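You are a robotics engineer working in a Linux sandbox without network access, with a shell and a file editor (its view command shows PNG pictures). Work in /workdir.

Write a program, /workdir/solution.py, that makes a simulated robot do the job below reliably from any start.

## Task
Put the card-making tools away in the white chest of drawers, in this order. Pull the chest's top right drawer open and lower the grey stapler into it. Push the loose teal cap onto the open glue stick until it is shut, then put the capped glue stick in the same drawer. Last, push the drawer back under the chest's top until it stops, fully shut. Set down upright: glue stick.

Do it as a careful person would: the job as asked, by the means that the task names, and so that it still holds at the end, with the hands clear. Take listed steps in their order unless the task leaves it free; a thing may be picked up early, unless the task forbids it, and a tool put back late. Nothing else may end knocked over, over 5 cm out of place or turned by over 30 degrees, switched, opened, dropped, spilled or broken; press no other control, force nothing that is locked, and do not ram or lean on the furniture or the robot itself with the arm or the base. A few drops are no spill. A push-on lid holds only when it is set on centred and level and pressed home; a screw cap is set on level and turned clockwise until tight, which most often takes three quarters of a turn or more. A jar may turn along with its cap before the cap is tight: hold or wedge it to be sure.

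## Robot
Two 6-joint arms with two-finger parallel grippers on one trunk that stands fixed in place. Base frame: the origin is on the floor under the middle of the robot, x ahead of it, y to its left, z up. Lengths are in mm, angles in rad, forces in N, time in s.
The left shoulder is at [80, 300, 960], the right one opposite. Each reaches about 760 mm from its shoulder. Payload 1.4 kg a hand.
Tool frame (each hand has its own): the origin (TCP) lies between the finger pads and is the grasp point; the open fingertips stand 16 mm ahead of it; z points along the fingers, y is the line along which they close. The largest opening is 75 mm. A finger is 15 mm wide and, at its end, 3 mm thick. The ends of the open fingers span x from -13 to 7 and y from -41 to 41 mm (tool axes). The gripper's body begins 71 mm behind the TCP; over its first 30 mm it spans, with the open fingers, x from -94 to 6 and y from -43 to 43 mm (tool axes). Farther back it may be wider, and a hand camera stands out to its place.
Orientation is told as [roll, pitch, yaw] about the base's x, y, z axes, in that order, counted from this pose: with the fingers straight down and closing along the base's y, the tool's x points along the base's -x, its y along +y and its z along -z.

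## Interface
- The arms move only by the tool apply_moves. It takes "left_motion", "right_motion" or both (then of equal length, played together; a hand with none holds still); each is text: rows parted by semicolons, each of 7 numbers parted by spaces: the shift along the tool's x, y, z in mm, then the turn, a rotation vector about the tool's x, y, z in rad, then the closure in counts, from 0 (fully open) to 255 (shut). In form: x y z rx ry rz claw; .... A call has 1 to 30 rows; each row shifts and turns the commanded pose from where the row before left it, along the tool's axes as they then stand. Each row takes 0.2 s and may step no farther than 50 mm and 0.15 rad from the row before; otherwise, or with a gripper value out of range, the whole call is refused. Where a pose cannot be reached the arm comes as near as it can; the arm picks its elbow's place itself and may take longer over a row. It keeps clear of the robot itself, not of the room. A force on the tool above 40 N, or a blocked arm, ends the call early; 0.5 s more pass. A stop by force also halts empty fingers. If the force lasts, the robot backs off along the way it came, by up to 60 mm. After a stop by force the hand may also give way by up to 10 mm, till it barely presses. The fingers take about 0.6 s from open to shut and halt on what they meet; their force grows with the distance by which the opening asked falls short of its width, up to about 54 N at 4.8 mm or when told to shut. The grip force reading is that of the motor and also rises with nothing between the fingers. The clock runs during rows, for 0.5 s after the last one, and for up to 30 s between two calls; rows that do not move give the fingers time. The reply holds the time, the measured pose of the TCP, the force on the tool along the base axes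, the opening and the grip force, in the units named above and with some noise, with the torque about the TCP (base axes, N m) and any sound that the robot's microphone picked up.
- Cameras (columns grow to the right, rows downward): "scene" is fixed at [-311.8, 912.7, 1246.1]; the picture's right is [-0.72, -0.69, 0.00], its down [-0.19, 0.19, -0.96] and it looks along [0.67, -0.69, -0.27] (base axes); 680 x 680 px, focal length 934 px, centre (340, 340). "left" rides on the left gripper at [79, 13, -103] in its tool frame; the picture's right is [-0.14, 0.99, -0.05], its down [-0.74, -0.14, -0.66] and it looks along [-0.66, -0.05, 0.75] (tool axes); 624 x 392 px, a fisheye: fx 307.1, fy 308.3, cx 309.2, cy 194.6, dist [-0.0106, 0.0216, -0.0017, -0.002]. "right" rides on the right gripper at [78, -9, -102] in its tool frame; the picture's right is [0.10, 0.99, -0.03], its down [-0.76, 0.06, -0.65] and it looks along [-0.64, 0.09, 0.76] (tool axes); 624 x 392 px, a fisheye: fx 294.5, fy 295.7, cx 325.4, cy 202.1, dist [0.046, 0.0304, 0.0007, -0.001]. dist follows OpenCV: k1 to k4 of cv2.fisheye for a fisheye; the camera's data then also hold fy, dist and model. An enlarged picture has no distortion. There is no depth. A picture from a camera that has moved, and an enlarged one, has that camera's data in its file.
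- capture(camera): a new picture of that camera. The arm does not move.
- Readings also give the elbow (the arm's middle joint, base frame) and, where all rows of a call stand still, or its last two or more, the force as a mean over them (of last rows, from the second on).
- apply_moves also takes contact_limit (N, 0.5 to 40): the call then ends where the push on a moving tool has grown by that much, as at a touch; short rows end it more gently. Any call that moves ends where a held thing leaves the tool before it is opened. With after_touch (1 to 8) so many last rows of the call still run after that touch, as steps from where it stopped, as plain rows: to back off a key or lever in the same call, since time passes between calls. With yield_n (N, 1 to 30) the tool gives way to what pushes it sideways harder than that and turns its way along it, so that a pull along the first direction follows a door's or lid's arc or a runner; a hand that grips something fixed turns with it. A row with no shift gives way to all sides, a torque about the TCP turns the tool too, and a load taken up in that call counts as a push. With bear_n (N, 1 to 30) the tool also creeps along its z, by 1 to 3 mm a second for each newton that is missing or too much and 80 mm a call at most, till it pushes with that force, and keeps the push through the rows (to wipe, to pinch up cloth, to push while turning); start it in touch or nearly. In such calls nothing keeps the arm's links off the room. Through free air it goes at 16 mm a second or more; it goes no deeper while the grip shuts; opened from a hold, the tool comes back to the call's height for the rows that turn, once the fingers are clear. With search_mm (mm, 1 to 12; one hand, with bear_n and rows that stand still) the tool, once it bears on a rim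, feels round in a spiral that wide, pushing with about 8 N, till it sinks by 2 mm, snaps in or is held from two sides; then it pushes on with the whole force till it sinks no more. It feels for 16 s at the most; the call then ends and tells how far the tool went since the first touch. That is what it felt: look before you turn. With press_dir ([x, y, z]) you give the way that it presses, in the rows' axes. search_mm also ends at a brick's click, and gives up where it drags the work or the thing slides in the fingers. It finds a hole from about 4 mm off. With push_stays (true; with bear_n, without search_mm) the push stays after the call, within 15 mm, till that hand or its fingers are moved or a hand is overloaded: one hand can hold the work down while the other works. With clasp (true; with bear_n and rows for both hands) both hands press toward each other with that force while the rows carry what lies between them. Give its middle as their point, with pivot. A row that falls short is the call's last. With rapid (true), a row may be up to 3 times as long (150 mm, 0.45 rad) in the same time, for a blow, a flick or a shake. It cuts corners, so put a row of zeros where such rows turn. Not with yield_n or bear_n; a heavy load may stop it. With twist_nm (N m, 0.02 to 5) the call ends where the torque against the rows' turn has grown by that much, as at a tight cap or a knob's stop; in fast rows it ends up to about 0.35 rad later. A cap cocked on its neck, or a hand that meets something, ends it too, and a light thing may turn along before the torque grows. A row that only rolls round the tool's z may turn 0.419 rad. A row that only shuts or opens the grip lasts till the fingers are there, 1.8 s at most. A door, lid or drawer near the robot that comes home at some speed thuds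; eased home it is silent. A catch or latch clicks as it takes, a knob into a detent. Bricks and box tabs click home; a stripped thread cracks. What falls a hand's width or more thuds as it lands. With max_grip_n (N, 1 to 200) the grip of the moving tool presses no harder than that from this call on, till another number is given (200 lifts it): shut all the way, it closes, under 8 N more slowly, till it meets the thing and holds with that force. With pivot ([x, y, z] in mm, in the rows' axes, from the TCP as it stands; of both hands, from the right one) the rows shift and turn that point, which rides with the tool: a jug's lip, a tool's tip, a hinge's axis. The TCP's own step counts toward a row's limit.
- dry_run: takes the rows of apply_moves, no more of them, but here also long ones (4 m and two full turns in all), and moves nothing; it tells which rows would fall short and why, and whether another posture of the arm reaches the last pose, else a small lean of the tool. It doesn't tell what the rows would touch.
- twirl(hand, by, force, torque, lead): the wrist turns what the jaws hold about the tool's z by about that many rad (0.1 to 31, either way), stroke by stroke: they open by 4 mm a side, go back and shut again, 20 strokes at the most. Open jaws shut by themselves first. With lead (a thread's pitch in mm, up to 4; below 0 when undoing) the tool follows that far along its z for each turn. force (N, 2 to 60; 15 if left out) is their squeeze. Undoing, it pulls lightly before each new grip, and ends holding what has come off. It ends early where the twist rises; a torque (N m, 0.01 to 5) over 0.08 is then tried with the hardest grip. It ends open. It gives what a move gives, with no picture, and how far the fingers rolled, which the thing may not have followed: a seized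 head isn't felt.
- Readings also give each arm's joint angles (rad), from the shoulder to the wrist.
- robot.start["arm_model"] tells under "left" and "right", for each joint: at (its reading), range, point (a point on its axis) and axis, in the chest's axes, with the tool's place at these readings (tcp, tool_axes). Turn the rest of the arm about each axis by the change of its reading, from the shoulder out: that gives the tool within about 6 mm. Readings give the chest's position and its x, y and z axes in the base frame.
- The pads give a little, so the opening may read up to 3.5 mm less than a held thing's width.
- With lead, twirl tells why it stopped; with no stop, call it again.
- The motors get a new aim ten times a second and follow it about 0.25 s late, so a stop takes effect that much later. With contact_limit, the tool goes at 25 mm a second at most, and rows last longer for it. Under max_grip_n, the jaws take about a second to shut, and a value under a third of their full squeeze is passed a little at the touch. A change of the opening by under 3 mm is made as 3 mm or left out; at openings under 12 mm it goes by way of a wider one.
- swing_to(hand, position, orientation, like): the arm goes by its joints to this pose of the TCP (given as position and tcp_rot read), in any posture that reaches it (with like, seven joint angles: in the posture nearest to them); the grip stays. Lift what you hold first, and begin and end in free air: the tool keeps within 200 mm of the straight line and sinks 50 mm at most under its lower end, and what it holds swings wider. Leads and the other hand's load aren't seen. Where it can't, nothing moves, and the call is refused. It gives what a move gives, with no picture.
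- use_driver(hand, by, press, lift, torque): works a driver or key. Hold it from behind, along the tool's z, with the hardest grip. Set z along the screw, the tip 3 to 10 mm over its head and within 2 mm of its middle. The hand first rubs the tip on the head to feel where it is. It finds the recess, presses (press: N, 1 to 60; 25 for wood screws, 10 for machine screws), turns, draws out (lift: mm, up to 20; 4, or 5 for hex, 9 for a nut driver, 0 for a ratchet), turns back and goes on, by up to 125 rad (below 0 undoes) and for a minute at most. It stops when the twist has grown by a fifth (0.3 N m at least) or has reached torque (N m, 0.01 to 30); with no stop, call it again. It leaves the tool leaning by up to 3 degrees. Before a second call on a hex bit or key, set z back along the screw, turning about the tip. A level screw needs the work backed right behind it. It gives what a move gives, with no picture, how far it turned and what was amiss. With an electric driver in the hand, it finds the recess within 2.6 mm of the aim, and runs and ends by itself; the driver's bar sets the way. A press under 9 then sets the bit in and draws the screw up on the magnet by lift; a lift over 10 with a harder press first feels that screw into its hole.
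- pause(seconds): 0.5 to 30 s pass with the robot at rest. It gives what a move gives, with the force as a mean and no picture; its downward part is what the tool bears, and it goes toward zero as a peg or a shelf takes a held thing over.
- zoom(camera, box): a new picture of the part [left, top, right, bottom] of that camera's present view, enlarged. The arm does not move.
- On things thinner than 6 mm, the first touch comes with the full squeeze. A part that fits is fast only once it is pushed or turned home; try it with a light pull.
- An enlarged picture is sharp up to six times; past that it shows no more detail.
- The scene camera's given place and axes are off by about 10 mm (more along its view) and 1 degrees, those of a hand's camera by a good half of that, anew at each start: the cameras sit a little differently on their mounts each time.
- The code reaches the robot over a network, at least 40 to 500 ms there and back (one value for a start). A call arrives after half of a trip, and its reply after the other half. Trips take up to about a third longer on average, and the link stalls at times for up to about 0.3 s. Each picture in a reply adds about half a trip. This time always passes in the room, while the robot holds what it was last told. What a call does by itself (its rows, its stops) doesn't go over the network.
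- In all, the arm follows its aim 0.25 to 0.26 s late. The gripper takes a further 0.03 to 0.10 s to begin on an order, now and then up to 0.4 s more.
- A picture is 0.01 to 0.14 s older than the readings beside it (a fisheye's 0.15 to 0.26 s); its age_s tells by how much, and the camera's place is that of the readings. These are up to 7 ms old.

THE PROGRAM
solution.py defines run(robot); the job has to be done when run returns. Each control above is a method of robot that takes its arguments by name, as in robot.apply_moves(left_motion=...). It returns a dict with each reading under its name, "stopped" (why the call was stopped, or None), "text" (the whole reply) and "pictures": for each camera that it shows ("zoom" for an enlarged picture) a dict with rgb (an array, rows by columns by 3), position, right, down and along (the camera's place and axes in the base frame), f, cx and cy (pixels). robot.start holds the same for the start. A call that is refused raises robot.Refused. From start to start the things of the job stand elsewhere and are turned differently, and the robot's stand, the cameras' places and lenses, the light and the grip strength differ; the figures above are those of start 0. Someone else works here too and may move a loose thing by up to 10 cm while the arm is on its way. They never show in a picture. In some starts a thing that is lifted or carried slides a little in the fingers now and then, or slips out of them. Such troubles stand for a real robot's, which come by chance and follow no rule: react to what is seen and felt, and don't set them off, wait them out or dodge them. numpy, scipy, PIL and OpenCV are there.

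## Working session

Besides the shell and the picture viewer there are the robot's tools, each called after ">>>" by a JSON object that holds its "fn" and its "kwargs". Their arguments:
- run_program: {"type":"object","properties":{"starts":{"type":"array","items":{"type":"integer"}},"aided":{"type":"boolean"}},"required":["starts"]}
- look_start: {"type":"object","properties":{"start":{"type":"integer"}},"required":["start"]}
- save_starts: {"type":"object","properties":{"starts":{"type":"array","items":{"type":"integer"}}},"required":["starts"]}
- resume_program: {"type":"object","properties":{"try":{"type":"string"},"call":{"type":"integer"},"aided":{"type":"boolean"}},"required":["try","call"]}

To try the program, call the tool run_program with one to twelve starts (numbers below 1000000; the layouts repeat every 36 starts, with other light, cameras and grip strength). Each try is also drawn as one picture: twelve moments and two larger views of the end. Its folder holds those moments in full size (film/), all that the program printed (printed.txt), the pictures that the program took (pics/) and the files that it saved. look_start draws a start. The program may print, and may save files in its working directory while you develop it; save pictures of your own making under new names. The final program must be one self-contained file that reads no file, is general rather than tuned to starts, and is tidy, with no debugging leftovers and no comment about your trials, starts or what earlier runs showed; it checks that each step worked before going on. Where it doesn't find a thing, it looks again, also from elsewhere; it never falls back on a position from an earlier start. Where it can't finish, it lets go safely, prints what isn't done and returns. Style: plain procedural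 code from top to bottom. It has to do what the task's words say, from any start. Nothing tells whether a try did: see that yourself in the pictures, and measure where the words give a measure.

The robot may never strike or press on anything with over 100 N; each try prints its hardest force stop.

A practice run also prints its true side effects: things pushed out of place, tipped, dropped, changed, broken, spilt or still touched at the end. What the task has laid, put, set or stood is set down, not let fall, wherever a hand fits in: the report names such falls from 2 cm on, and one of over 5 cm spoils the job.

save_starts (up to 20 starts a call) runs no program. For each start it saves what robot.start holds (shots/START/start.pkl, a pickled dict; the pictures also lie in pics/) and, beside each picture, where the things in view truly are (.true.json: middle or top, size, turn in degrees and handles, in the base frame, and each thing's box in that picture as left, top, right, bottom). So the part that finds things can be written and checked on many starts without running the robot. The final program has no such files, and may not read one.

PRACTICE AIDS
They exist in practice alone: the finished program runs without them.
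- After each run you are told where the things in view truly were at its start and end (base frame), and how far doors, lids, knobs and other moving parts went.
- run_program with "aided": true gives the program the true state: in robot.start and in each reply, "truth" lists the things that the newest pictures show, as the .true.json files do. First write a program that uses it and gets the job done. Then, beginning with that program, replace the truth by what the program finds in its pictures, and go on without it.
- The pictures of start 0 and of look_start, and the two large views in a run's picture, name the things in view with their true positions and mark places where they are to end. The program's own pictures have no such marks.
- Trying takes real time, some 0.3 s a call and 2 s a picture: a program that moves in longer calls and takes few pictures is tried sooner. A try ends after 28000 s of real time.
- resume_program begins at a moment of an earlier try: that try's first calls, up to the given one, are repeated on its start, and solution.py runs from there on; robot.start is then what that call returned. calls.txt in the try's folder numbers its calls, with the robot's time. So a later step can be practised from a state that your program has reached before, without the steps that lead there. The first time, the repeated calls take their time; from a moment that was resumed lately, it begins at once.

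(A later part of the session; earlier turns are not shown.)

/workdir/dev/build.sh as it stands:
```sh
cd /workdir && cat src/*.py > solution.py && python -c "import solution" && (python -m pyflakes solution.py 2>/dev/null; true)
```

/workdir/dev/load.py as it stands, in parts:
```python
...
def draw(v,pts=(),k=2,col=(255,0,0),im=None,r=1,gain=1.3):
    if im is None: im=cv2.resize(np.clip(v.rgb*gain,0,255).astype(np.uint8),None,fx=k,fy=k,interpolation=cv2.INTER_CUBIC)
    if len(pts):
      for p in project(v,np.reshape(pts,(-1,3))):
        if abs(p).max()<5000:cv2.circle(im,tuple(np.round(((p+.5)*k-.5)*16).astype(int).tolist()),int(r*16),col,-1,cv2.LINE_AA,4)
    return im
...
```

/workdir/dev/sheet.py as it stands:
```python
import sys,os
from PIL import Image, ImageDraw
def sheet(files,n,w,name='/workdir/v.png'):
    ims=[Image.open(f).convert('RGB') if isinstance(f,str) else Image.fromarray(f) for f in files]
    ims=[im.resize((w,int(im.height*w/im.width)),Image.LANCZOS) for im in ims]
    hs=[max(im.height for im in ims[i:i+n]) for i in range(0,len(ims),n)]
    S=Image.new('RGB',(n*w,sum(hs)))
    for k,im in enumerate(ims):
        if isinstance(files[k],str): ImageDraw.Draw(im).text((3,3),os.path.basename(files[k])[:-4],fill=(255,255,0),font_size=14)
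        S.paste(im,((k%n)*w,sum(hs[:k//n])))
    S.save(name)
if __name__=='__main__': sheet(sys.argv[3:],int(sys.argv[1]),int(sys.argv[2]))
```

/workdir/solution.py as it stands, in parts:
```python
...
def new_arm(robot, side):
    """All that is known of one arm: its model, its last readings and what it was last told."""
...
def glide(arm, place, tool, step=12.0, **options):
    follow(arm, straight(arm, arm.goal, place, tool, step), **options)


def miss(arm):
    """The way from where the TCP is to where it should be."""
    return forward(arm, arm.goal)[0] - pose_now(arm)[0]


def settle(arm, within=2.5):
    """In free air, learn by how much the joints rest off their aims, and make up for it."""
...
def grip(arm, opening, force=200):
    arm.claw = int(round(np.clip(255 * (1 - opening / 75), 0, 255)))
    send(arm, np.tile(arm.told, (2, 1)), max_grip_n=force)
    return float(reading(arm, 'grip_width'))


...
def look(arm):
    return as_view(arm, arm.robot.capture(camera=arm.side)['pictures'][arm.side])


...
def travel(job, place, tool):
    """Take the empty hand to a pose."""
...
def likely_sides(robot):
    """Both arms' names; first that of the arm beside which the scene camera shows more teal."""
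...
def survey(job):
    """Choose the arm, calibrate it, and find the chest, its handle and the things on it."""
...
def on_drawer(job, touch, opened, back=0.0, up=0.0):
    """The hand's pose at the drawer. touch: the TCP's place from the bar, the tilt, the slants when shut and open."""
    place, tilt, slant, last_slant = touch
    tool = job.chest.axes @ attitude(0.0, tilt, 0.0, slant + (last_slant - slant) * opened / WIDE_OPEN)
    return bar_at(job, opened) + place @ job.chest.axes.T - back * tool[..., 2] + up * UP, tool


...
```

>>> {"fn": "run_program", "kwargs": {"starts": [121,122,123,124,125,126,127,128,129,130,131,132]}}

```text
start 121: the program ran to its end; ended at 408 s after 246 calls; force stops 0; side effects: none; picture: runs/022_start121/film.png
truly, at the start (base frame, mm): top right craft chest drawer middle [712.0, 178.0, 714.0], slid to 0.0 (shut 0.0, open 333.0); stapler middle [511.0, 302.0, 852.0], turned 51.0 degrees; glue stick middle [294.0, 471.0, 884.0], turned -111.0 degrees; stapler arm middle [512.0, 303.0, 877.0], turned to -0.0 degrees (shut 0.0, open 9.0); glue stick cap middle [353.0, 465.0, 855.0], turned -61.0 degrees; top left craft chest drawer middle [487.0, 456.0, 714.0], slid to 0.0 (shut 0.0, open 333.0); hole punch lever middle [673.0, 480.0, 891.0], turned to -0.0 degrees (shut 0.0, open 16.0); hole punch middle [681.0, 486.0, 854.0], turned -57.0 degrees; dish cloth middle [747.0, 203.0, 837.0], its own corners [[525.0, 218.0, 837.0], [726.0, -9.0, 838.0], [957.0, 188.0, 837.0], [757.0, 414.0, 839.0]], 100% lying open; walnut dye bottle middle [233.0, 647.0, 837.0], turned -98.0 degrees; second left craft chest drawer middle [487.0, 456.0, 541.0], slid to 0.0 (shut 0.0, open 333.0); dye pump middle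 [220.0, 649.0, 931.0], slid to -0.0 (shut 0.0, open 13.0)
truly, at the end (base frame, mm): top right craft chest drawer middle [712.0, 178.0, 714.0], slid to -0.0 (shut 0.0, open 333.0); stapler middle [696.0, 111.0, 699.0], turned -82.0 degrees; glue stick middle [618.0, 225.0, 727.0], turned -173.0 degrees; dye pump middle [220.0, 649.0, 931.0], slid to -0.0 (shut 0.0, open 13.0); top left craft chest drawer middle [487.0, 456.0, 714.0], slid to 0.0 (shut 0.0, open 333.0); walnut dye bottle middle [233.0, 647.0, 837.0], turned -98.0 degrees; glue stick cap middle [618.0, 225.0, 764.0], turned -119.0 degrees
truly, parts that move: top right craft chest drawer slides from 0 (shut) to 333 (open) mm: 0 at the start, 0 to 232.9 on the way, -0 at the end; stapler arm turns from 0 (shut) to 9 (open) degrees: -0 at the start, -0 to -0 on the way, -0 at the end; top left craft chest drawer slides from 0 (shut) to 333 (open) mm: 0 at the start, 0 to 0 on the way, 0 at the end; hole punch lever turns from 0 (shut) to 16 (open) degrees: -0 at the start, -0 to -0 on the way, -0 at the end; second left craft chest drawer slides from 0 (shut) to 333 (open) mm: 0 at the start, 0 to 0 on the way, 0 at the end; dye pump slides from 0 (shut) to 13 (open) mm: -0 at the start, -0 to -0 on the way, -0 at the end; swirl folder flap turns from 0 (shut) to 178 (open) degrees: 0.2 at the start, 0.2 to 0.2 on the way, 0.2 at the end; second right craft chest drawer slides from 0 (shut) to 333 (open) mm: 0 at the start, 0 to 0 on the way, 0 at the end

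start 122: the program ran to its end; ended at 404 s after 227 calls; force stops 0; side effects: none; picture: runs/022_start122/film.png
truly, at the start (base frame, mm): top right craft chest drawer middle [742.0, 277.0, 709.0], slid to 0.0 (shut 0.0, open 333.0); stapler middle [527.0, 391.0, 848.0], turned 82.0 degrees; glue stick middle [401.0, 418.0, 878.0], turned -16.0 degrees; glue stick cap middle [335.0, 503.0, 850.0], turned -51.0 degrees; stapler arm middle [527.0, 392.0, 873.0], turned to -0.0 degrees (shut 0.0, open 9.0); dye pump middle [198.0, 668.0, 926.0], slid to -0.0 (shut 0.0, open 13.0); paper offcut middle [58.0, 485.0, 772.0], its own corners [[22.0, 436.0, 772.0], [111.0, 516.0, 772.0], [94.0, 535.0, 772.0], [6.0, 454.0, 772.0]], 100% lying open; walnut dye bottle middle [210.0, 673.0, 833.0], turned -69.0 degrees; top left craft chest drawer middle [475.0, 515.0, 709.0], slid to 0.0 (shut 0.0, open 333.0); card blank middle [48.0, 609.0, 772.0], its own corners [[-26.0, 612.0, 772.0], [69.0, 538.0, 772.0], [121.0, 605.0, 772.0], [26.0, 679.0, 772.0]], 100% lying open
truly, at the end (base frame, mm): top right craft chest drawer middle [742.0, 277.0, 709.0], slid to -0.0 (shut 0.0, open 333.0); stapler middle [768.0, 255.0, 695.0], turned -15.0 degrees; glue stick middle [652.0, 318.0, 721.0], turned -80.0 degrees; dye pump middle [198.0, 668.0, 926.0], slid to -0.0 (shut 0.0, open 13.0); top left craft chest drawer middle [475.0, 515.0, 709.0], slid to 0.0 (shut 0.0, open 333.0)
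truly, parts that move: top right craft chest drawer slides from 0 (shut) to 333 (open) mm: 0 at the start, 0 to 232.3 on the way, -0 at the end; stapler arm turns from 0 (shut) to 9 (open) degrees: -0 at the start, -0 to -0 on the way, -0 at the end; dye pump slides from 0 (shut) to 13 (open) mm: -0 at the start, -0 to -0 on the way, -0 at the end; top left craft chest drawer slides from 0 (shut) to 333 (open) mm: 0 at the start, 0 to 0 on the way, 0 at the end; swirl folder flap turns from 0 (shut) to 178 (open) degrees: 0.2 at the start, 0.2 to 0.2 on the way, 0.2 at the end; hole punch lever turns from 0 (shut) to 16 (open) degrees: -0 at the start, -0 to -0 on the way, -0 at the end; second right craft chest drawer slides from 0 (shut) to 333 (open) mm: 0 at the start, 0 to 0 on the way, 0 at the end; third right craft chest drawer slides from 0 (shut) to 333 (open) mm: 0 at the start, 0 to 0 on the way, 0 at the end

start 123: the program ran to its end; ended at 241 s after 119 calls; force stops 0; side effects: none; picture: runs/022_start123/film.png
truly, at the start (base frame, mm): top right craft chest drawer middle [442.0, -842.0, 722.0], slid to 0.0 (shut 0.0, open 333.0); stapler middle [590.0, -607.0, 860.0], turned -159.0 degrees; glue stick middle [659.0, -522.0, 889.0], turned 113.0 degrees; dish cloth middle [473.0, -872.0, 845.0], its own corners [[448.0, -651.0, 845.0], [260.0, -888.0, 846.0], [494.0, -1082.0, 845.0], [682.0, -845.0, 847.0]], 100% lying open; stapler arm middle [588.0, -607.0, 885.0], turned to -0.0 degrees (shut 0.0, open 9.0)
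truly, at the end (base frame, mm): top right craft chest drawer middle [442.0, -842.0, 722.0], slid to 0.3 (shut 0.0, open 333.0); stapler middle [590.0, -607.0, 860.0], turned -159.0 degrees; glue stick middle [659.0, -522.0, 889.0], turned 113.0 degrees; stapler arm middle [588.0, -607.0, 885.0], turned to -0.0 degrees (shut 0.0, open 9.0); glue stick cap middle [653.0, -437.0, 862.0], turned 179.0 degrees
truly, parts that move: top right craft chest drawer slides from 0 (shut) to 333 (open) mm: 0 at the start, 0 to 0.8 on the way, 0.3 at the end; stapler arm turns from 0 (shut) to 9 (open) degrees: -0 at the start, -0 to -0 on the way, -0 at the end; second right craft chest drawer slides from 0 (shut) to 333 (open) mm: 0 at the start, 0 to 0 on the way, 0 at the end; third right craft chest drawer slides from 0 (shut) to 333 (open) mm: 0 at the start, 0 to 0 on the way, 0 at the end; top left craft chest drawer slides from 0 (shut) to 333 (open) mm: 0 at the start, 0 to 0 on the way, 0 at the end; hole punch lever turns from 0 (shut) to 16 (open) degrees: -0 at the start, -0 to -0 on the way, -0 at the end
MISHAP open_drawer it did not come right
MISHAP open_drawer it did not come right
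MISHAP open_drawer it did not come right
MISHAP open_drawer it did not come right
MISHAP open_drawer it did not come right
Not done: open the drawer, put the stapler in, cap the glue stick, put the glue stick in, shut the drawer (it did not come right).

start 124: the program ran to its end; ended at 487 s after 253 calls; force stops 0; side effects: none; picture: runs/022_start124/film.png
truly, at the start (base frame, mm): top right craft chest drawer middle [706.0, 281.0, 716.0], slid to 0.0 (shut 0.0, open 333.0); stapler middle [448.0, 480.0, 855.0], turned -166.0 degrees; glue stick middle [309.0, 493.0, 886.0], turned 51.0 degrees; stapler arm middle [447.0, 480.0, 880.0], turned to -0.0 degrees (shut 0.0, open 9.0); glue stick cap middle [322.0, 538.0, 857.0], turned -5.0 degrees; top left craft chest drawer middle [460.0, 541.0, 716.0], slid to 0.0 (shut 0.0, open 333.0); dish cloth middle [739.0, 309.0, 839.0], its own corners [[517.0, 306.0, 840.0], [735.0, 95.0, 840.0], [950.0, 310.0, 840.0], [732.0, 520.0, 841.0]], 100% lying open; hole punch lever middle [682.0, 553.0, 896.0], turned to -0.0 degrees (shut 0.0, open 16.0); hole punch middle [690.0, 560.0, 857.0], turned -47.0 degrees; second left craft chest drawer middle [460.0, 541.0, 543.0], slid to 0.0 (shut 0.0, open 333.0)
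truly, at the end (base frame, mm): top right craft chest drawer middle [706.0, 281.0, 716.0], slid to -0.0 (shut 0.0, open 333.0); stapler middle [699.0, 265.0, 702.0], turned 157.0 degrees; glue stick middle [615.0, 332.0, 729.0], turned -30.0 degrees; glue stick cap middle [615.0, 332.0, 766.0], turned -93.0 degrees; top left craft chest drawer middle [460.0, 541.0, 716.0], slid to 0.0 (shut 0.0, open 333.0)
truly, parts that move: top right craft chest drawer slides from 0 (shut) to 333 (open) mm: 0 at the start, 0 to 234.1 on the way, -0 at the end; stapler arm turns from 0 (shut) to 9 (open) degrees: -0 at the start, -0 to -0 on the way, -0 at the end; top left craft chest drawer slides from 0 (shut) to 333 (open) mm: 0 at the start, 0 to 0 on the way, 0 at the end; hole punch lever turns from 0 (shut) to 16 (open) degrees: -0 at the start, -0 to -0 on the way, -0 at the end; second left craft chest drawer slides from 0 (shut) to 333 (open) mm: 0 at the start, 0 to 0 on the way, 0 at the end; dye pump slides from 0 (shut) to 13 (open) mm: -0 at the start, -0 to -0 on the way, -0 at the end; second right craft chest drawer slides from 0 (shut) to 333 (open) mm: 0 at the start, 0 to 0 on the way, 0 at the end; third right craft chest drawer slides from 0 (shut) to 333 (open) mm: 0 at the start, 0 to 0 on the way, 0 at the end

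start 125: the program ran to its end; ended at 524 s after 309 calls; force stops 0; side effects: none; picture: runs/022_start125/film.png
truly, at the start (base frame, mm): top right craft chest drawer middle [369.0, -825.0, 726.0], slid to 0.0 (shut 0.0, open 333.0); stapler middle [440.0, -626.0, 865.0], turned 124.0 degrees; glue stick middle [565.0, -558.0, 894.0], turned -57.0 degrees; stapler arm middle [439.0, -625.0, 890.0], turned to -0.0 degrees (shut 0.0, open 9.0); dish cloth middle [398.0, -857.0, 849.0], its own corners [[388.0, -635.0, 850.0], [185.0, -859.0, 850.0], [406.0, -1068.0, 850.0], [609.0, -844.0, 851.0]], 100% lying open
truly, at the end (base frame, mm): top right craft chest drawer middle [369.0, -825.0, 726.0], slid to -0.0 (shut 0.0, open 333.0); glue stick middle [247.0, -864.0, 738.0], turned -155.0 degrees
truly, parts that move: top right craft chest drawer slides from 0 (shut) to 333 (open) mm: 0 at the start, 0 to 206.7 on the way, -0 at the end; stapler arm turns from 0 (shut) to 9 (open) degrees: -0 at the start, -0 to -0 on the way, -0 at the end; second right craft chest drawer slides from 0 (shut) to 333 (open) mm: 0 at the start, 0 to 0 on the way, 0 at the end; third right craft chest drawer slides from 0 (shut) to 333 (open) mm: 0 at the start, 0 to 0 on the way, 0 at the end; top left craft chest drawer slides from 0 (shut) to 333 (open) mm: 0 at the start, 0 to 0 on the way, 0 at the end; wave folder flap turns from 0 (shut) to 178 (open) degrees: -0 at the start, -0 to -0 on the way, -0 at the end; hole punch lever turns from 0 (shut) to 16 (open) degrees: -0 at the start, -0 to -0 on the way, -0 at the end; brick folder flap turns from 0 (shut) to 178 (open) degrees: -0 at the start, -0 to -0 on the way, -0 at the end
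MISHAP cap_stick the glue stick slid in the fingers
MISHAP cap_stick the glue stick slid in the fingers

start 126: the program ran to its end; ended at 401 s after 240 calls; force stops 0; side effects: none; picture: runs/022_start126/film.png
truly, at the start (base frame, mm): top right craft chest drawer middle [400.0, -871.0, 720.0], slid to 0.0 (shut 0.0, open 333.0); stapler middle [527.0, -623.0, 858.0], turned -95.0 degrees; glue stick middle [677.0, -454.0, 888.0], turned -49.0 degrees; dish cloth middle [430.0, -901.0, 843.0], its own corners [[412.0, -680.0, 843.0], [216.0, -911.0, 844.0], [444.0, -1112.0, 843.0], [640.0, -881.0, 845.0]], 100% lying open; stapler arm middle [527.0, -624.0, 883.0], turned to -0.0 degrees (shut 0.0, open 9.0)
truly, at the end (base frame, mm): top right craft chest drawer middle [400.0, -871.0, 720.0], slid to -0.0 (shut 0.0, open 333.0); glue stick middle [297.0, -934.0, 732.0], turned -152.0 degrees
truly, parts that move: top right craft chest drawer slides from 0 (shut) to 333 (open) mm: 0 at the start, 0 to 215.5 on the way, -0 at the end; stapler arm turns from 0 (shut) to 9 (open) degrees: -0 at the start, -0 to -0 on the way, -0 at the end; second right craft chest drawer slides from 0 (shut) to 333 (open) mm: 0 at the start, 0 to 0 on the way, 0 at the end; third right craft chest drawer slides from 0 (shut) to 333 (open) mm: 0 at the start, 0 to 0 on the way, 0 at the end; top left craft chest drawer slides from 0 (shut) to 333 (open) mm: 0 at the start, 0 to 0 on the way, 0 at the end; brick folder flap turns from 0 (shut) to 178 (open) degrees: -0 at the start, -0 to -0 on the way, -0 at the end; wave folder flap turns from 0 (shut) to 178 (open) degrees: -0 at the start, -0 to -0 on the way, -0 at the end; hole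 punch lever turns from 0 (shut) to 16 (open) degrees: -0 at the start, -0 to -0 on the way, -0 at the end

start 127: the program ran to its end; ended at 382 s after 215 calls; force stops 0; side effects: none; picture: runs/022_start127/film.png
truly, at the start (base frame, mm): top right craft chest drawer middle [702.0, 325.0, 714.0], slid to 0.0 (shut 0.0, open 333.0); stapler middle [525.0, 456.0, 852.0], turned -112.0 degrees; glue stick middle [413.0, 510.0, 884.0], turned -30.0 degrees; stapler arm middle [524.0, 455.0, 878.0], turned to -0.0 degrees (shut 0.0, open 9.0); glue stick cap middle [327.0, 582.0, 855.0], turned -36.0 degrees; top left craft chest drawer middle [456.0, 585.0, 714.0], slid to 0.0 (shut 0.0, open 333.0)
truly, at the end (base frame, mm): top right craft chest drawer middle [702.0, 325.0, 714.0], slid to -0.0 (shut 0.0, open 333.0); stapler middle [707.0, 303.0, 699.0], turned 160.0 degrees; glue stick middle [693.0, 248.0, 731.0], turned -28.0 degrees
truly, parts that move: top right craft chest drawer slides from 0 (shut) to 333 (open) mm: 0 at the start, 0 to 233.2 on the way, -0 at the end; stapler arm turns from 0 (shut) to 9 (open) degrees: -0 at the start, -0 to -0 on the way, -0 at the end; top left craft chest drawer slides from 0 (shut) to 333 (open) mm: 0 at the start, 0 to 0 on the way, 0 at the end; dye pump slides from 0 (shut) to 13 (open) mm: -0 at the start, -0 to -0 on the way, -0 at the end; hole punch lever turns from 0 (shut) to 16 (open) degrees: -0 at the start, -0 to -0 on the way, -0 at the end; second right craft chest drawer slides from 0 (shut) to 333 (open) mm: 0 at the start, 0 to 0 on the way, 0 at the end; third right craft chest drawer slides from 0 (shut) to 333 (open) mm: 0 at the start, 0 to 0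 on the way, 0 at the end; second left craft chest drawer slides from 0 (shut) to 333 (open) mm: 0 at the start, 0 to 0 on the way, 0 at the end

start 128: the program ran to its end; ended at 232 s after 108 calls; force stops 0; side effects: none; picture: runs/022_start128/film.png
truly, at the start (base frame, mm): top right craft chest drawer middle [386.0, -863.0, 722.0], slid to 0.0 (shut 0.0, open 333.0); stapler middle [543.0, -617.0, 860.0], turned 52.0 degrees; glue stick middle [671.0, -526.0, 891.0], turned -10.0 degrees; dish cloth middle [417.0, -892.0, 845.0], its own corners [[393.0, -672.0, 845.0], [203.0, -908.0, 846.0], [437.0, -1102.0, 845.0], [626.0, -866.0, 847.0]], 100% lying open; tea bag pocket middle [704.0, 1.0, 784.0], its own corners [[695.0, 52.0, 784.0], [656.0, -18.0, 784.0], [714.0, -50.0, 784.0], [753.0, 19.0, 784.0]], 100% lying open
truly, at the end (base frame, mm): top right craft chest drawer middle [385.0, -862.0, 722.0], slid to 0.2 (shut 0.0, open 333.0); stapler middle [543.0, -617.0, 860.0], turned 52.0 degrees; glue stick middle [671.0, -526.0, 891.0], turned -10.0 degrees; glue stick cap middle [598.0, -459.0, 862.0], turned -95.0 degrees; stapler arm middle [544.0, -616.0, 885.0], turned to -0.0 degrees (shut 0.0, open 9.0)
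truly, parts that move: top right craft chest drawer slides from 0 (shut) to 333 (open) mm: 0 at the start, 0 to 0.3 on the way, 0.2 at the end; stapler arm turns from 0 (shut) to 9 (open) degrees: -0 at the start, -0 to -0 on the way, -0 at the end; dye pump slides from 0 (shut) to 13 (open) mm: -0 at the start, -0 to -0 on the way, -0 at the end; second right craft chest drawer slides from 0 (shut) to 333 (open) mm: 0 at the start, 0 to 0 on the way, 0 at the end; third right craft chest drawer slides from 0 (shut) to 333 (open) mm: 0 at the start, 0 to 0 on the way, 0 at the end; top left craft chest drawer slides from 0 (shut) to 333 (open) mm: 0 at the start, 0 to 0 on the way, 0 at the end; hole punch lever turns from 0 (shut) to 16 (open) degrees: -0 at the start, -0 to -0 on the way, -0 at the end
MISHAP open_drawer it did not come right
MISHAP open_drawer it did not come right
MISHAP open_drawer it did not come right
MISHAP open_drawer it did not come right
MISHAP open_drawer it did not come right
Not done: open the drawer, put the stapler in, cap the glue stick, put the glue stick in, shut the drawer (it did not come right).

start 129: the program ran to its end; ended at 458 s after 278 calls; force stops 0; side effects: none; picture: runs/022_start129/film.png
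truly, at the start (base frame, mm): top right craft chest drawer middle [451.0, -861.0, 722.0], slid to 0.0 (shut 0.0, open 333.0); stapler middle [504.0, -595.0, 861.0], turned -129.0 degrees; glue stick middle [533.0, -636.0, 887.0], turned -161.0 degrees; stapler arm middle [503.0, -597.0, 886.0], turned to -0.0 degrees (shut 0.0, open 9.0); dish cloth middle [482.0, -890.0, 845.0], its own corners [[452.0, -670.0, 846.0], [270.0, -913.0, 846.0], [510.0, -1100.0, 845.0], [691.0, -858.0, 847.0]], 100% lying open
truly, at the end (base frame, mm): top right craft chest drawer middle [284.0, -724.0, 722.0], slid to 216.1 (shut 0.0, open 333.0); stapler middle [257.0, -688.0, 707.0], turned 69.0 degrees; top right craft chest drawer inside top [327.0, -760.0, 688.0], turned -129.0 degrees; glue stick middle [148.0, -766.0, 731.0], turned 95.0 degrees; stapler arm middle [257.0, -687.0, 733.0], turned to -0.0 degrees (shut 0.0, open 9.0)
truly, parts that move: top right craft chest drawer slides from 0 (shut) to 333 (open) mm: 0 at the start, 0 to 216.1 on the way, 216.1 at the end; stapler arm turns from 0 (shut) to 9 (open) degrees: -0 at the start, -0 to -0 on the way, -0 at the end; second right craft chest drawer slides from 0 (shut) to 333 (open) mm: 0 at the start, 0 to 0 on the way, 0 at the end; third right craft chest drawer slides from 0 (shut) to 333 (open) mm: 0 at the start, 0 to 0 on the way, 0 at the end; top left craft chest drawer slides from 0 (shut) to 333 (open) mm: 0 at the start, 0 to 0 on the way, 0 at the end; wave folder flap turns from 0 (shut) to 178 (open) degrees: -0 at the start, -0 to -0 on the way, -0 at the end; hole punch lever turns from 0 (shut) to 16 (open) degrees: -0 at the start, -0 to -0 on the way, -0 at the end; dye pump slides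 from 0 (shut) to 13 (open) mm: -0 at the start, -0 to -0 on the way, -0 at the end
MISHAP stow_stapler the stapler slid in the fingers
MISHAP let go the arm has no room to set the stapler down
MISHAP stow_stick it did not come right
MISHAP stow_stick it did not come right
MISHAP stow_stick it did not come right
MISHAP stow_stick it did not come right
MISHAP stow_stick it did not come right
Not done: put the glue stick in, shut the drawer (it did not come right).

start 130: the program ran to its end; ended at 421 s after 256 calls; force stops 0; side effects: none; picture: runs/022_start130/film.png
truly, at the start (base frame, mm): top right craft chest drawer middle [648.0, 276.0, 711.0], slid to 0.0 (shut 0.0, open 333.0); stapler middle [380.0, 396.0, 850.0], turned -18.0 degrees; glue stick middle [453.0, 485.0, 876.0], turned 109.0 degrees; stapler arm middle [381.0, 396.0, 875.0], turned to -0.0 degrees (shut 0.0, open 9.0); glue stick cap middle [250.0, 515.0, 850.0], turned -55.0 degrees; top left craft chest drawer middle [394.0, 527.0, 711.0], slid to 0.0 (shut 0.0, open 333.0); dish cloth middle [680.0, 305.0, 834.0], its own corners [[458.0, 294.0, 835.0], [682.0, 91.0, 835.0], [891.0, 313.0, 834.0], [666.0, 515.0, 836.0]], 100% lying open; hole punch lever middle [615.0, 547.0, 890.0], turned to -0.0 degrees (shut 0.0, open 16.0); hole punch middle [623.0, 554.0, 852.0], turned -45.0 degrees; second left craft chest drawer middle [394.0, 527.0, 538.0], slid to 0.0 (shut 0.0, open 333.0); second right craft chest drawer middle [648.0, 276.0, 538.0], slid to 0.0 (shut 0.0, open 333.0)
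truly, at the end (base frame, mm): top right craft chest drawer middle [648.0, 276.0, 711.0], slid to -0.0 (shut 0.0, open 333.0); glue stick middle [649.0, 199.0, 723.0], turned 36.0 degrees; top left craft chest drawer middle [394.0, 527.0, 711.0], slid to 0.0 (shut 0.0, open 333.0); hole punch lever middle [615.0, 547.0, 890.0], turned to -0.0 degrees (shut 0.0, open 16.0); dish cloth middle [680.0, 305.0, 834.0], its own corners [[458.0, 294.0, 835.0], [682.0, 91.0, 835.0], [891.0, 313.0, 834.0], [666.0, 515.0, 836.0]], 100% lying open
truly, parts that move: top right craft chest drawer slides from 0 (shut) to 333 (open) mm: 0 at the start, 0 to 225.1 on the way, -0 at the end; stapler arm turns from 0 (shut) to 9 (open) degrees: -0 at the start, -0 to -0 on the way, -0 at the end; top left craft chest drawer slides from 0 (shut) to 333 (open) mm: 0 at the start, 0 to 0 on the way, 0 at the end; hole punch lever turns from 0 (shut) to 16 (open) degrees: -0 at the start, -0 to -0 on the way, -0 at the end; second left craft chest drawer slides from 0 (shut) to 333 (open) mm: 0 at the start, 0 to 0 on the way, 0 at the end; second right craft chest drawer slides from 0 (shut) to 333 (open) mm: 0 at the start, 0 to 0 on the way, 0 at the end; dye pump slides from 0 (shut) to 13 (open) mm: -0 at the start, -0 to -0 on the way, -0 at the end; third right craft chest drawer slides from 0 (shut) to 333 (open) mm: 0 at the start, 0 to 0 on the way, 0 at the end

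start 131: the program ran to its end; ended at 430 s after 270 calls; force stops 0; side effects: none; picture: runs/022_start131/film.png
truly, at the start (base frame, mm): top right craft chest drawer middle [343.0, -872.0, 726.0], slid to 0.0 (shut 0.0, open 333.0); stapler middle [560.0, -665.0, 864.0], turned 161.0 degrees; glue stick middle [553.0, -557.0, 893.0], turned 118.0 degrees; dish cloth middle [371.0, -904.0, 849.0], its own corners [[366.0, -682.0, 849.0], [158.0, -903.0, 850.0], [375.0, -1115.0, 849.0], [582.0, -896.0, 851.0]], 100% lying open
truly, at the end (base frame, mm): top right craft chest drawer middle [343.0, -872.0, 726.0], slid to -0.0 (shut 0.0, open 333.0); stapler middle [300.0, -917.0, 711.0], turned 67.0 degrees; glue stick middle [265.0, -864.0, 740.0], turned 87.0 degrees
truly, parts that move: top right craft chest drawer slides from 0 (shut) to 333 (open) mm: 0 at the start, 0 to 209.8 on the way, -0 at the end; dye pump slides from 0 (shut) to 13 (open) mm: -0 at the start, -0 to -0 on the way, -0 at the end; stapler arm turns from 0 (shut) to 9 (open) degrees: -0 at the start, -0 to -0 on the way, -0 at the end; second right craft chest drawer slides from 0 (shut) to 333 (open) mm: 0 at the start, 0 to 0 on the way, 0 at the end; third right craft chest drawer slides from 0 (shut) to 333 (open) mm: 0 at the start, 0 to 0 on the way, 0 at the end; top left craft chest drawer slides from 0 (shut) to 333 (open) mm: 0 at the start, 0 to 0 on the way, 0 at the end; brick folder flap turns from 0 (shut) to 178 (open) degrees: -0 at the start, -0 to -0 on the way, -0 at the end; wave folder flap turns from 0 (shut) to 178 (open) degrees: -0 at the start, -0 to -0 on the way, -0 at the end

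start 132: the program ran to its end; ended at 391 s after 241 calls; force stops 0; side effects: none; picture: runs/022_start132/film.png
truly, at the start (base frame, mm): top right craft chest drawer middle [702.0, 267.0, 715.0], slid to 0.0 (shut 0.0, open 333.0); stapler middle [512.0, 397.0, 854.0], turned -104.0 degrees; glue stick middle [398.0, 591.0, 881.0], turned 3.0 degrees; stapler arm middle [512.0, 396.0, 879.0], turned to -0.0 degrees (shut 0.0, open 9.0); glue stick cap middle [330.0, 524.0, 855.0], turned -31.0 degrees; top left craft chest drawer middle [455.0, 526.0, 715.0], slid to 0.0 (shut 0.0, open 333.0); dish cloth middle [734.0, 295.0, 838.0], its own corners [[512.0, 291.0, 839.0], [731.0, 82.0, 839.0], [945.0, 297.0, 839.0], [727.0, 506.0, 840.0]], 100% lying open; hole punch lever middle [677.0, 539.0, 896.0], turned to -0.0 degrees (shut 0.0, open 16.0); hole punch middle [685.0, 546.0, 857.0], turned -46.0 degrees; second left craft chest drawer middle [455.0, 526.0, 542.0], slid to 0.0 (shut 0.0, open 333.0); dye pump middle [189.0, 678.0, 932.0], slid to -0.0 (shut 0.0, open 13.0); paper offcut middle [37.0, 530.0, 778.0], its own corners [[-3.0, 484.0, 778.0], [92.0, 557.0, 778.0], [77.0, 577.0, 778.0], [-18.0, 503.0, 778.0]], 100% lying open; walnut dye bottle middle [194.0, 691.0, 839.0], turned -21.0 degrees
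truly, at the end (base frame, mm): top right craft chest drawer middle [702.0, 267.0, 715.0], slid to -0.0 (shut 0.0, open 333.0); stapler middle [707.0, 242.0, 701.0], turned 161.0 degrees; glue stick middle [631.0, 318.0, 725.0], turned -77.0 degrees; dye pump middle [189.0, 678.0, 932.0], slid to -0.0 (shut 0.0, open 13.0); top left craft chest drawer middle [455.0, 526.0, 715.0], slid to 0.0 (shut 0.0, open 333.0); glue stick cap middle [631.0, 318.0, 759.0], turned -115.0 degrees; paper offcut middle [37.0, 530.0, 778.0], its own corners [[-3.0, 484.0, 778.0], [92.0, 557.0, 778.0], [77.0, 577.0, 778.0], [-18.0, 503.0, 778.0]], 100% lying open
truly, parts that move: top right craft chest drawer slides from 0 (shut) to 333 (open) mm: 0 at the start, 0 to 235.2 on the way, -0 at the end; stapler arm turns from 0 (shut) to 9 (open) degrees: -0 at the start, -0 to -0 on the way, -0 at the end; top left craft chest drawer slides from 0 (shut) to 333 (open) mm: 0 at the start, 0 to 0 on the way, 0 at the end; hole punch lever turns from 0 (shut) to 16 (open) degrees: -0 at the start, -0 to -0 on the way, -0 at the end; second left craft chest drawer slides from 0 (shut) to 333 (open) mm: 0 at the start, 0 to 0 on the way, 0 at the end; dye pump slides from 0 (shut) to 13 (open) mm: -0 at the start, -0 to -0 on the way, -0 at the end; second right craft chest drawer slides from 0 (shut) to 333 (open) mm: 0 at the start, 0 to 0 on the way, 0 at the end; third right craft chest drawer slides from 0 (shut) to 333 (open) mm: 0 at the start, 0 to 0 on the way, 0 at the end
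```

```bash
cd /workdir; for s in 123 128; do echo == $s; head -22 runs/022_start$s/notes.txt | grep -v "^fit\|^stapler" | sed -E 's/ +/ /g'| cut -c1-130; done; sed -n 26,36p runs/022_start123/calls.txt | cut -c1-150;  ls runs/022_start123/pics runs/022_start128/pics | grep png | tr '\n' ' '; ls runs/022_start123/film
```

```text
== 123
STEP survey
calibrate 1110 1386 0.81 [0. 0.91 0.5 2.19 0.37 2.25] [ 1.09 0.12 -0.96 1.31 1.03 -0.42] 1.9
chest 526.68 [ 415.97 -603.84 845. -2.28 732. ] [ 424.22 -613.27 835.93 -2.27 740. ] 0.95
round 4 0.36 [ 649.87 -524.02 836.09 85.39 0. 0. ] 0.97
round 1 0.39 [ 643.17 -438.63 834.83 80.39 0. 0. ] 1.
bar 0.5 1.95 0.4
STEP open_drawer
pull 0.35 [35. -2. 2.] -0.1 0.6 0.6 190.
bar 0. 1.98 0.5
MISHAP open_drawer it did not come right 
pull 0.35 [35. -2. 2.] -0.1 0.6 0.6 190.
bar 2.5 1.97 0.48
MISHAP open_drawer it did not come right 
pull 0.35 [35. -2. 2.] -0.1 0.6 0.6 190.
bar 2. 1.97 0.5
MISHAP open_drawer it did not come right 
pull 0.35 [35. -2. 2.] -0.1 0.6 0.6 190.
bar 2. 1.98 0.45
MISHAP open_drawer it did not come right 
pull 0.35 [35. -2. 2.] -0.1 0.6 0.6 190.
== 128
STEP survey
calibrate 1639 1978 0.66 [ 0. 0.46 0.05 -2.34 1.32 -1.48] [-0.34 -0.65 -0.33 0.56 1.25 0.3 ] 1.87
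chest 502.5 [ 379.47 -627.99 845. -2.28 732. ] [ 384.66 -635.86 839.29 -2.28 737.82] 0.96
round 4 0.4 [ 674.91 -531.56 839.43 88.21 0. 0. ] 0.97
round 1 0.4 [ 602.83 -464.59 838.54 84.7 0. 0. ] 1.
bar -0.5 1.96 0.33
STEP open_drawer
pull 0.49 [35. -2. 2.] -0.1 0.6 0.6 220.
bar -3.5 1.98 0.47
MISHAP open_drawer it did not come right 
pull 0.49 [35. -2. 2.] -0.1 0.6 0.6 220.
bar -1.5 1.99 0.48
MISHAP open_drawer it did not come right 
pull 0.49 [35. -2. 2.] -0.1 0.6 0.6 220.
bar -3.5 1.99 0.46
MISHAP open_drawer it did not come right 
pull 0.49 [35. -2. 2.] -0.1 0.6 0.6 220.
bar -3. 1.99 0.55
MISHAP open_drawer it did not come right 
pull 0.49 [35. -2. 2.] -0.1 0.6 0.6 220.
26 35.5 s capture
27 48.1 s apply_moves
28 51.0 s apply_moves
29 52.9 s apply_moves
30 58.4 s apply_moves
31 60.2 s apply_moves
32 61.3 s apply_moves
33 62.3 s apply_moves
34 63.4 s apply_moves
35 64.4 s apply_moves
36 70.3 s apply_moves
000_left.png 000_right.png 000_scene.png 005_right.png 008_right.png 010_right.png 012_right.png 015_right.png 017_right.png 019_right.png 022_right.png 024_right.png 027_right.png 029_right.png 031_right.png 052_right.png 055_right.png 076_right.png 078_right.png 098_right.png 100_right.png 119_right.png 122_right.png 140_right.png 143_right.png 000_left.png 000_right.png 000_scene.png 005_right.png 008_right.png 010_right.png 012_right.png 015_right.png 017_right.png 019_right.png 022_right.png 024_right.png 026_right.png 029_right.png 031_right.png 052_right.png 055_right.png 073_right.png 075_right.png 093_right.png 095_right.png 110_right.png 112_right.png 127_right.png 130_right.png 00_0s.png
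01_19s.png
02_31s.png
03_64s.png
04_75s.png
05_96s.png
06_108s.png
07_133s.png
08_154s.png
09_183s.png
10_206s.png
11_241s.png
```

```bash
cd /workdir; cat > dev/e11.py <<'E'


def run(robot):
    arm, idle_arm = (new_arm(robot, side) for side in likely_sides(robot))
    job = SimpleNamespace(robot=robot, arm=arm, idle_arm=idle_arm, chest=None, things={}, held=None, on_top=['stapler', 'glue stick', 'cap'],log=[],mishaps=0)
    survey(job);arm=job.arm
    touch=[np.array([35.,-2,2]),-0.1,0.6,0.6]
    grip(arm, 34)
    travel(job, *on_drawer(job, touch, job.opened, 32));settle(arm);job.log.append(look(arm))
    glide(arm, *on_drawer(job, touch, job.opened), 8)
    settle(arm);job.log.append(look(arm));print('miss',(miss(arm)@job.chest.axes).round(1))
    print('width',grip(arm,0),(miss(arm)@job.chest.axes).round(1));job.log.append(look(arm))
    print([(t.get('handles'),job.handle.round()) for t in arm.reply['truth'] if t['name']=='top right craft chest drawer'])
    grip(arm,34);glide(arm, *on_drawer(job, touch, job.opened, 32))
    import pickle; job.arm.robot = job.robot = job.idle_arm.robot = None; pickle.dump(job, open('log.pkl', 'wb'))
E
cat src/*.py dev/e11.py > solution.py
```

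```text
(no output)
```

>>> {"fn": "run_program", "kwargs": {"starts": [123,128], "aided": true}}

```text
start 123: the program ran to its end; ended at 69 s after 39 calls; force stops 0; side effects: the hand isn't clear of chest drawer8; picture: runs/023_start123/film.png
truly, at the start (base frame, mm): top right craft chest drawer middle [442.0, -842.0, 722.0], slid to 0.0 (shut 0.0, open 333.0); stapler middle [590.0, -607.0, 860.0], turned -159.0 degrees; glue stick middle [659.0, -522.0, 889.0], turned 113.0 degrees; dish cloth middle [473.0, -872.0, 845.0], its own corners [[448.0, -651.0, 845.0], [260.0, -888.0, 846.0], [494.0, -1082.0, 845.0], [682.0, -845.0, 847.0]], 100% lying open; stapler arm middle [588.0, -607.0, 885.0], turned to -0.0 degrees (shut 0.0, open 9.0)
truly, at the end (base frame, mm): top right craft chest drawer middle [442.0, -842.0, 722.0], slid to 0.1 (shut 0.0, open 333.0); stapler middle [590.0, -607.0, 860.0], turned -159.0 degrees; glue stick middle [659.0, -522.0, 889.0], turned 113.0 degrees; dish cloth middle [473.0, -872.0, 845.0], its own corners [[448.0, -651.0, 845.0], [260.0, -888.0, 846.0], [494.0, -1082.0, 845.0], [682.0, -845.0, 847.0]], 100% lying open; second right craft chest drawer middle [442.0, -842.0, 549.0], slid to 0.0 (shut 0.0, open 333.0); stapler arm middle [588.0, -607.0, 885.0], turned to -0.0 degrees (shut 0.0, open 9.0); third right craft chest drawer middle [442.0, -842.0, 362.0], slid to 0.0 (shut 0.0, open 333.0)
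truly, parts that move: top right craft chest drawer slides from 0 (shut) to 333 (open) mm: 0 at the start, 0 to 0.1 on the way, 0.1 at the end; stapler arm turns from 0 (shut) to 9 (open) degrees: -0 at the start, -0 to -0 on the way, -0 at the end; second right craft chest drawer slides from 0 (shut) to 333 (open) mm: 0 at the start, 0 to 0 on the way, 0 at the end; third right craft chest drawer slides from 0 (shut) to 333 (open) mm: 0 at the start, 0 to 0 on the way, 0 at the end; top left craft chest drawer slides from 0 (shut) to 333 (open) mm: 0 at the start, 0 to 0 on the way, 0 at the end
miss [ 0.7  1.  -0.3]
width 14.8 [ 1.5 -0.7 -3.3]
[([[303.0, -721.0, 738.0]], array([ 286., -730.,  736.]))]

start 128: the program ran to its end; ended at 72 s after 41 calls; force stops 0; side effects: the hand isn't clear of chest drawer8; picture: runs/023_start128/film.png
truly, at the start (base frame, mm): top right craft chest drawer middle [386.0, -863.0, 722.0], slid to 0.0 (shut 0.0, open 333.0); stapler middle [543.0, -617.0, 860.0], turned 52.0 degrees; glue stick middle [671.0, -526.0, 891.0], turned -10.0 degrees; dish cloth middle [417.0, -892.0, 845.0], its own corners [[393.0, -672.0, 845.0], [203.0, -908.0, 846.0], [437.0, -1102.0, 845.0], [626.0, -866.0, 847.0]], 100% lying open; tea bag pocket middle [704.0, 1.0, 784.0], its own corners [[695.0, 52.0, 784.0], [656.0, -18.0, 784.0], [714.0, -50.0, 784.0], [753.0, 19.0, 784.0]], 100% lying open
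truly, at the end (base frame, mm): top right craft chest drawer middle [385.0, -862.0, 722.0], slid to 0.2 (shut 0.0, open 333.0); stapler middle [543.0, -617.0, 860.0], turned 52.0 degrees; glue stick middle [671.0, -526.0, 891.0], turned -10.0 degrees; dish cloth middle [417.0, -892.0, 845.0], its own corners [[393.0, -672.0, 845.0], [203.0, -908.0, 846.0], [437.0, -1102.0, 845.0], [626.0, -866.0, 847.0]], 100% lying open; second right craft chest drawer middle [386.0, -863.0, 548.0], slid to 0.0 (shut 0.0, open 333.0); stapler arm middle [544.0, -616.0, 885.0], turned to -0.0 degrees (shut 0.0, open 9.0); third right craft chest drawer middle [386.0, -862.0, 361.0], slid to 0.0 (shut 0.0, open 333.0)
truly, parts that move: top right craft chest drawer slides from 0 (shut) to 333 (open) mm: 0 at the start, 0 to 0.2 on the way, 0.2 at the end; stapler arm turns from 0 (shut) to 9 (open) degrees: -0 at the start, -0 to -0 on the way, -0 at the end; dye pump slides from 0 (shut) to 13 (open) mm: -0 at the start, -0 to -0 on the way, -0 at the end; second right craft chest drawer slides from 0 (shut) to 333 (open) mm: 0 at the start, 0 to 0 on the way, 0 at the end; third right craft chest drawer slides from 0 (shut) to 333 (open) mm: 0 at the start, 0 to 0 on the way, 0 at the end; top left craft chest drawer slides from 0 (shut) to 333 (open) mm: 0 at the start, 0 to 0 on the way, 0 at the end
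miss [-0.3 -1.4 -2.6]
width 21.2 [-0.6 -4.7 -5.8]
[([[247.0, -741.0, 737.0]], array([ 247., -754.,  732.]))]
```

```bash
cd /workdir; sh dev/build.sh; cd dev; cat > t34.py <<'E'
from load import *
from sheet import sheet
ims=[]
for s in (123,128):
    job=pickle.load(open(f'/workdir/runs/023_start{s}/log.pkl','rb'))
    P=job.handle+np.outer([-86,-64,0,35,64,86],job.chest.axes[:,0])
    ims+=[draw(v,P,k=2,r=3,gain=1.6) for v in job.log[::2]]
    print((job.handle-({123:[303,-721,738],128:[247,-741,737]}[s]))@job.chest.axes)
sheet(ims,2,700)
E
python3 t34.py
```

```text
[17.87 -7.   -1.82]
[ 9.49  8.46 -4.61]
```

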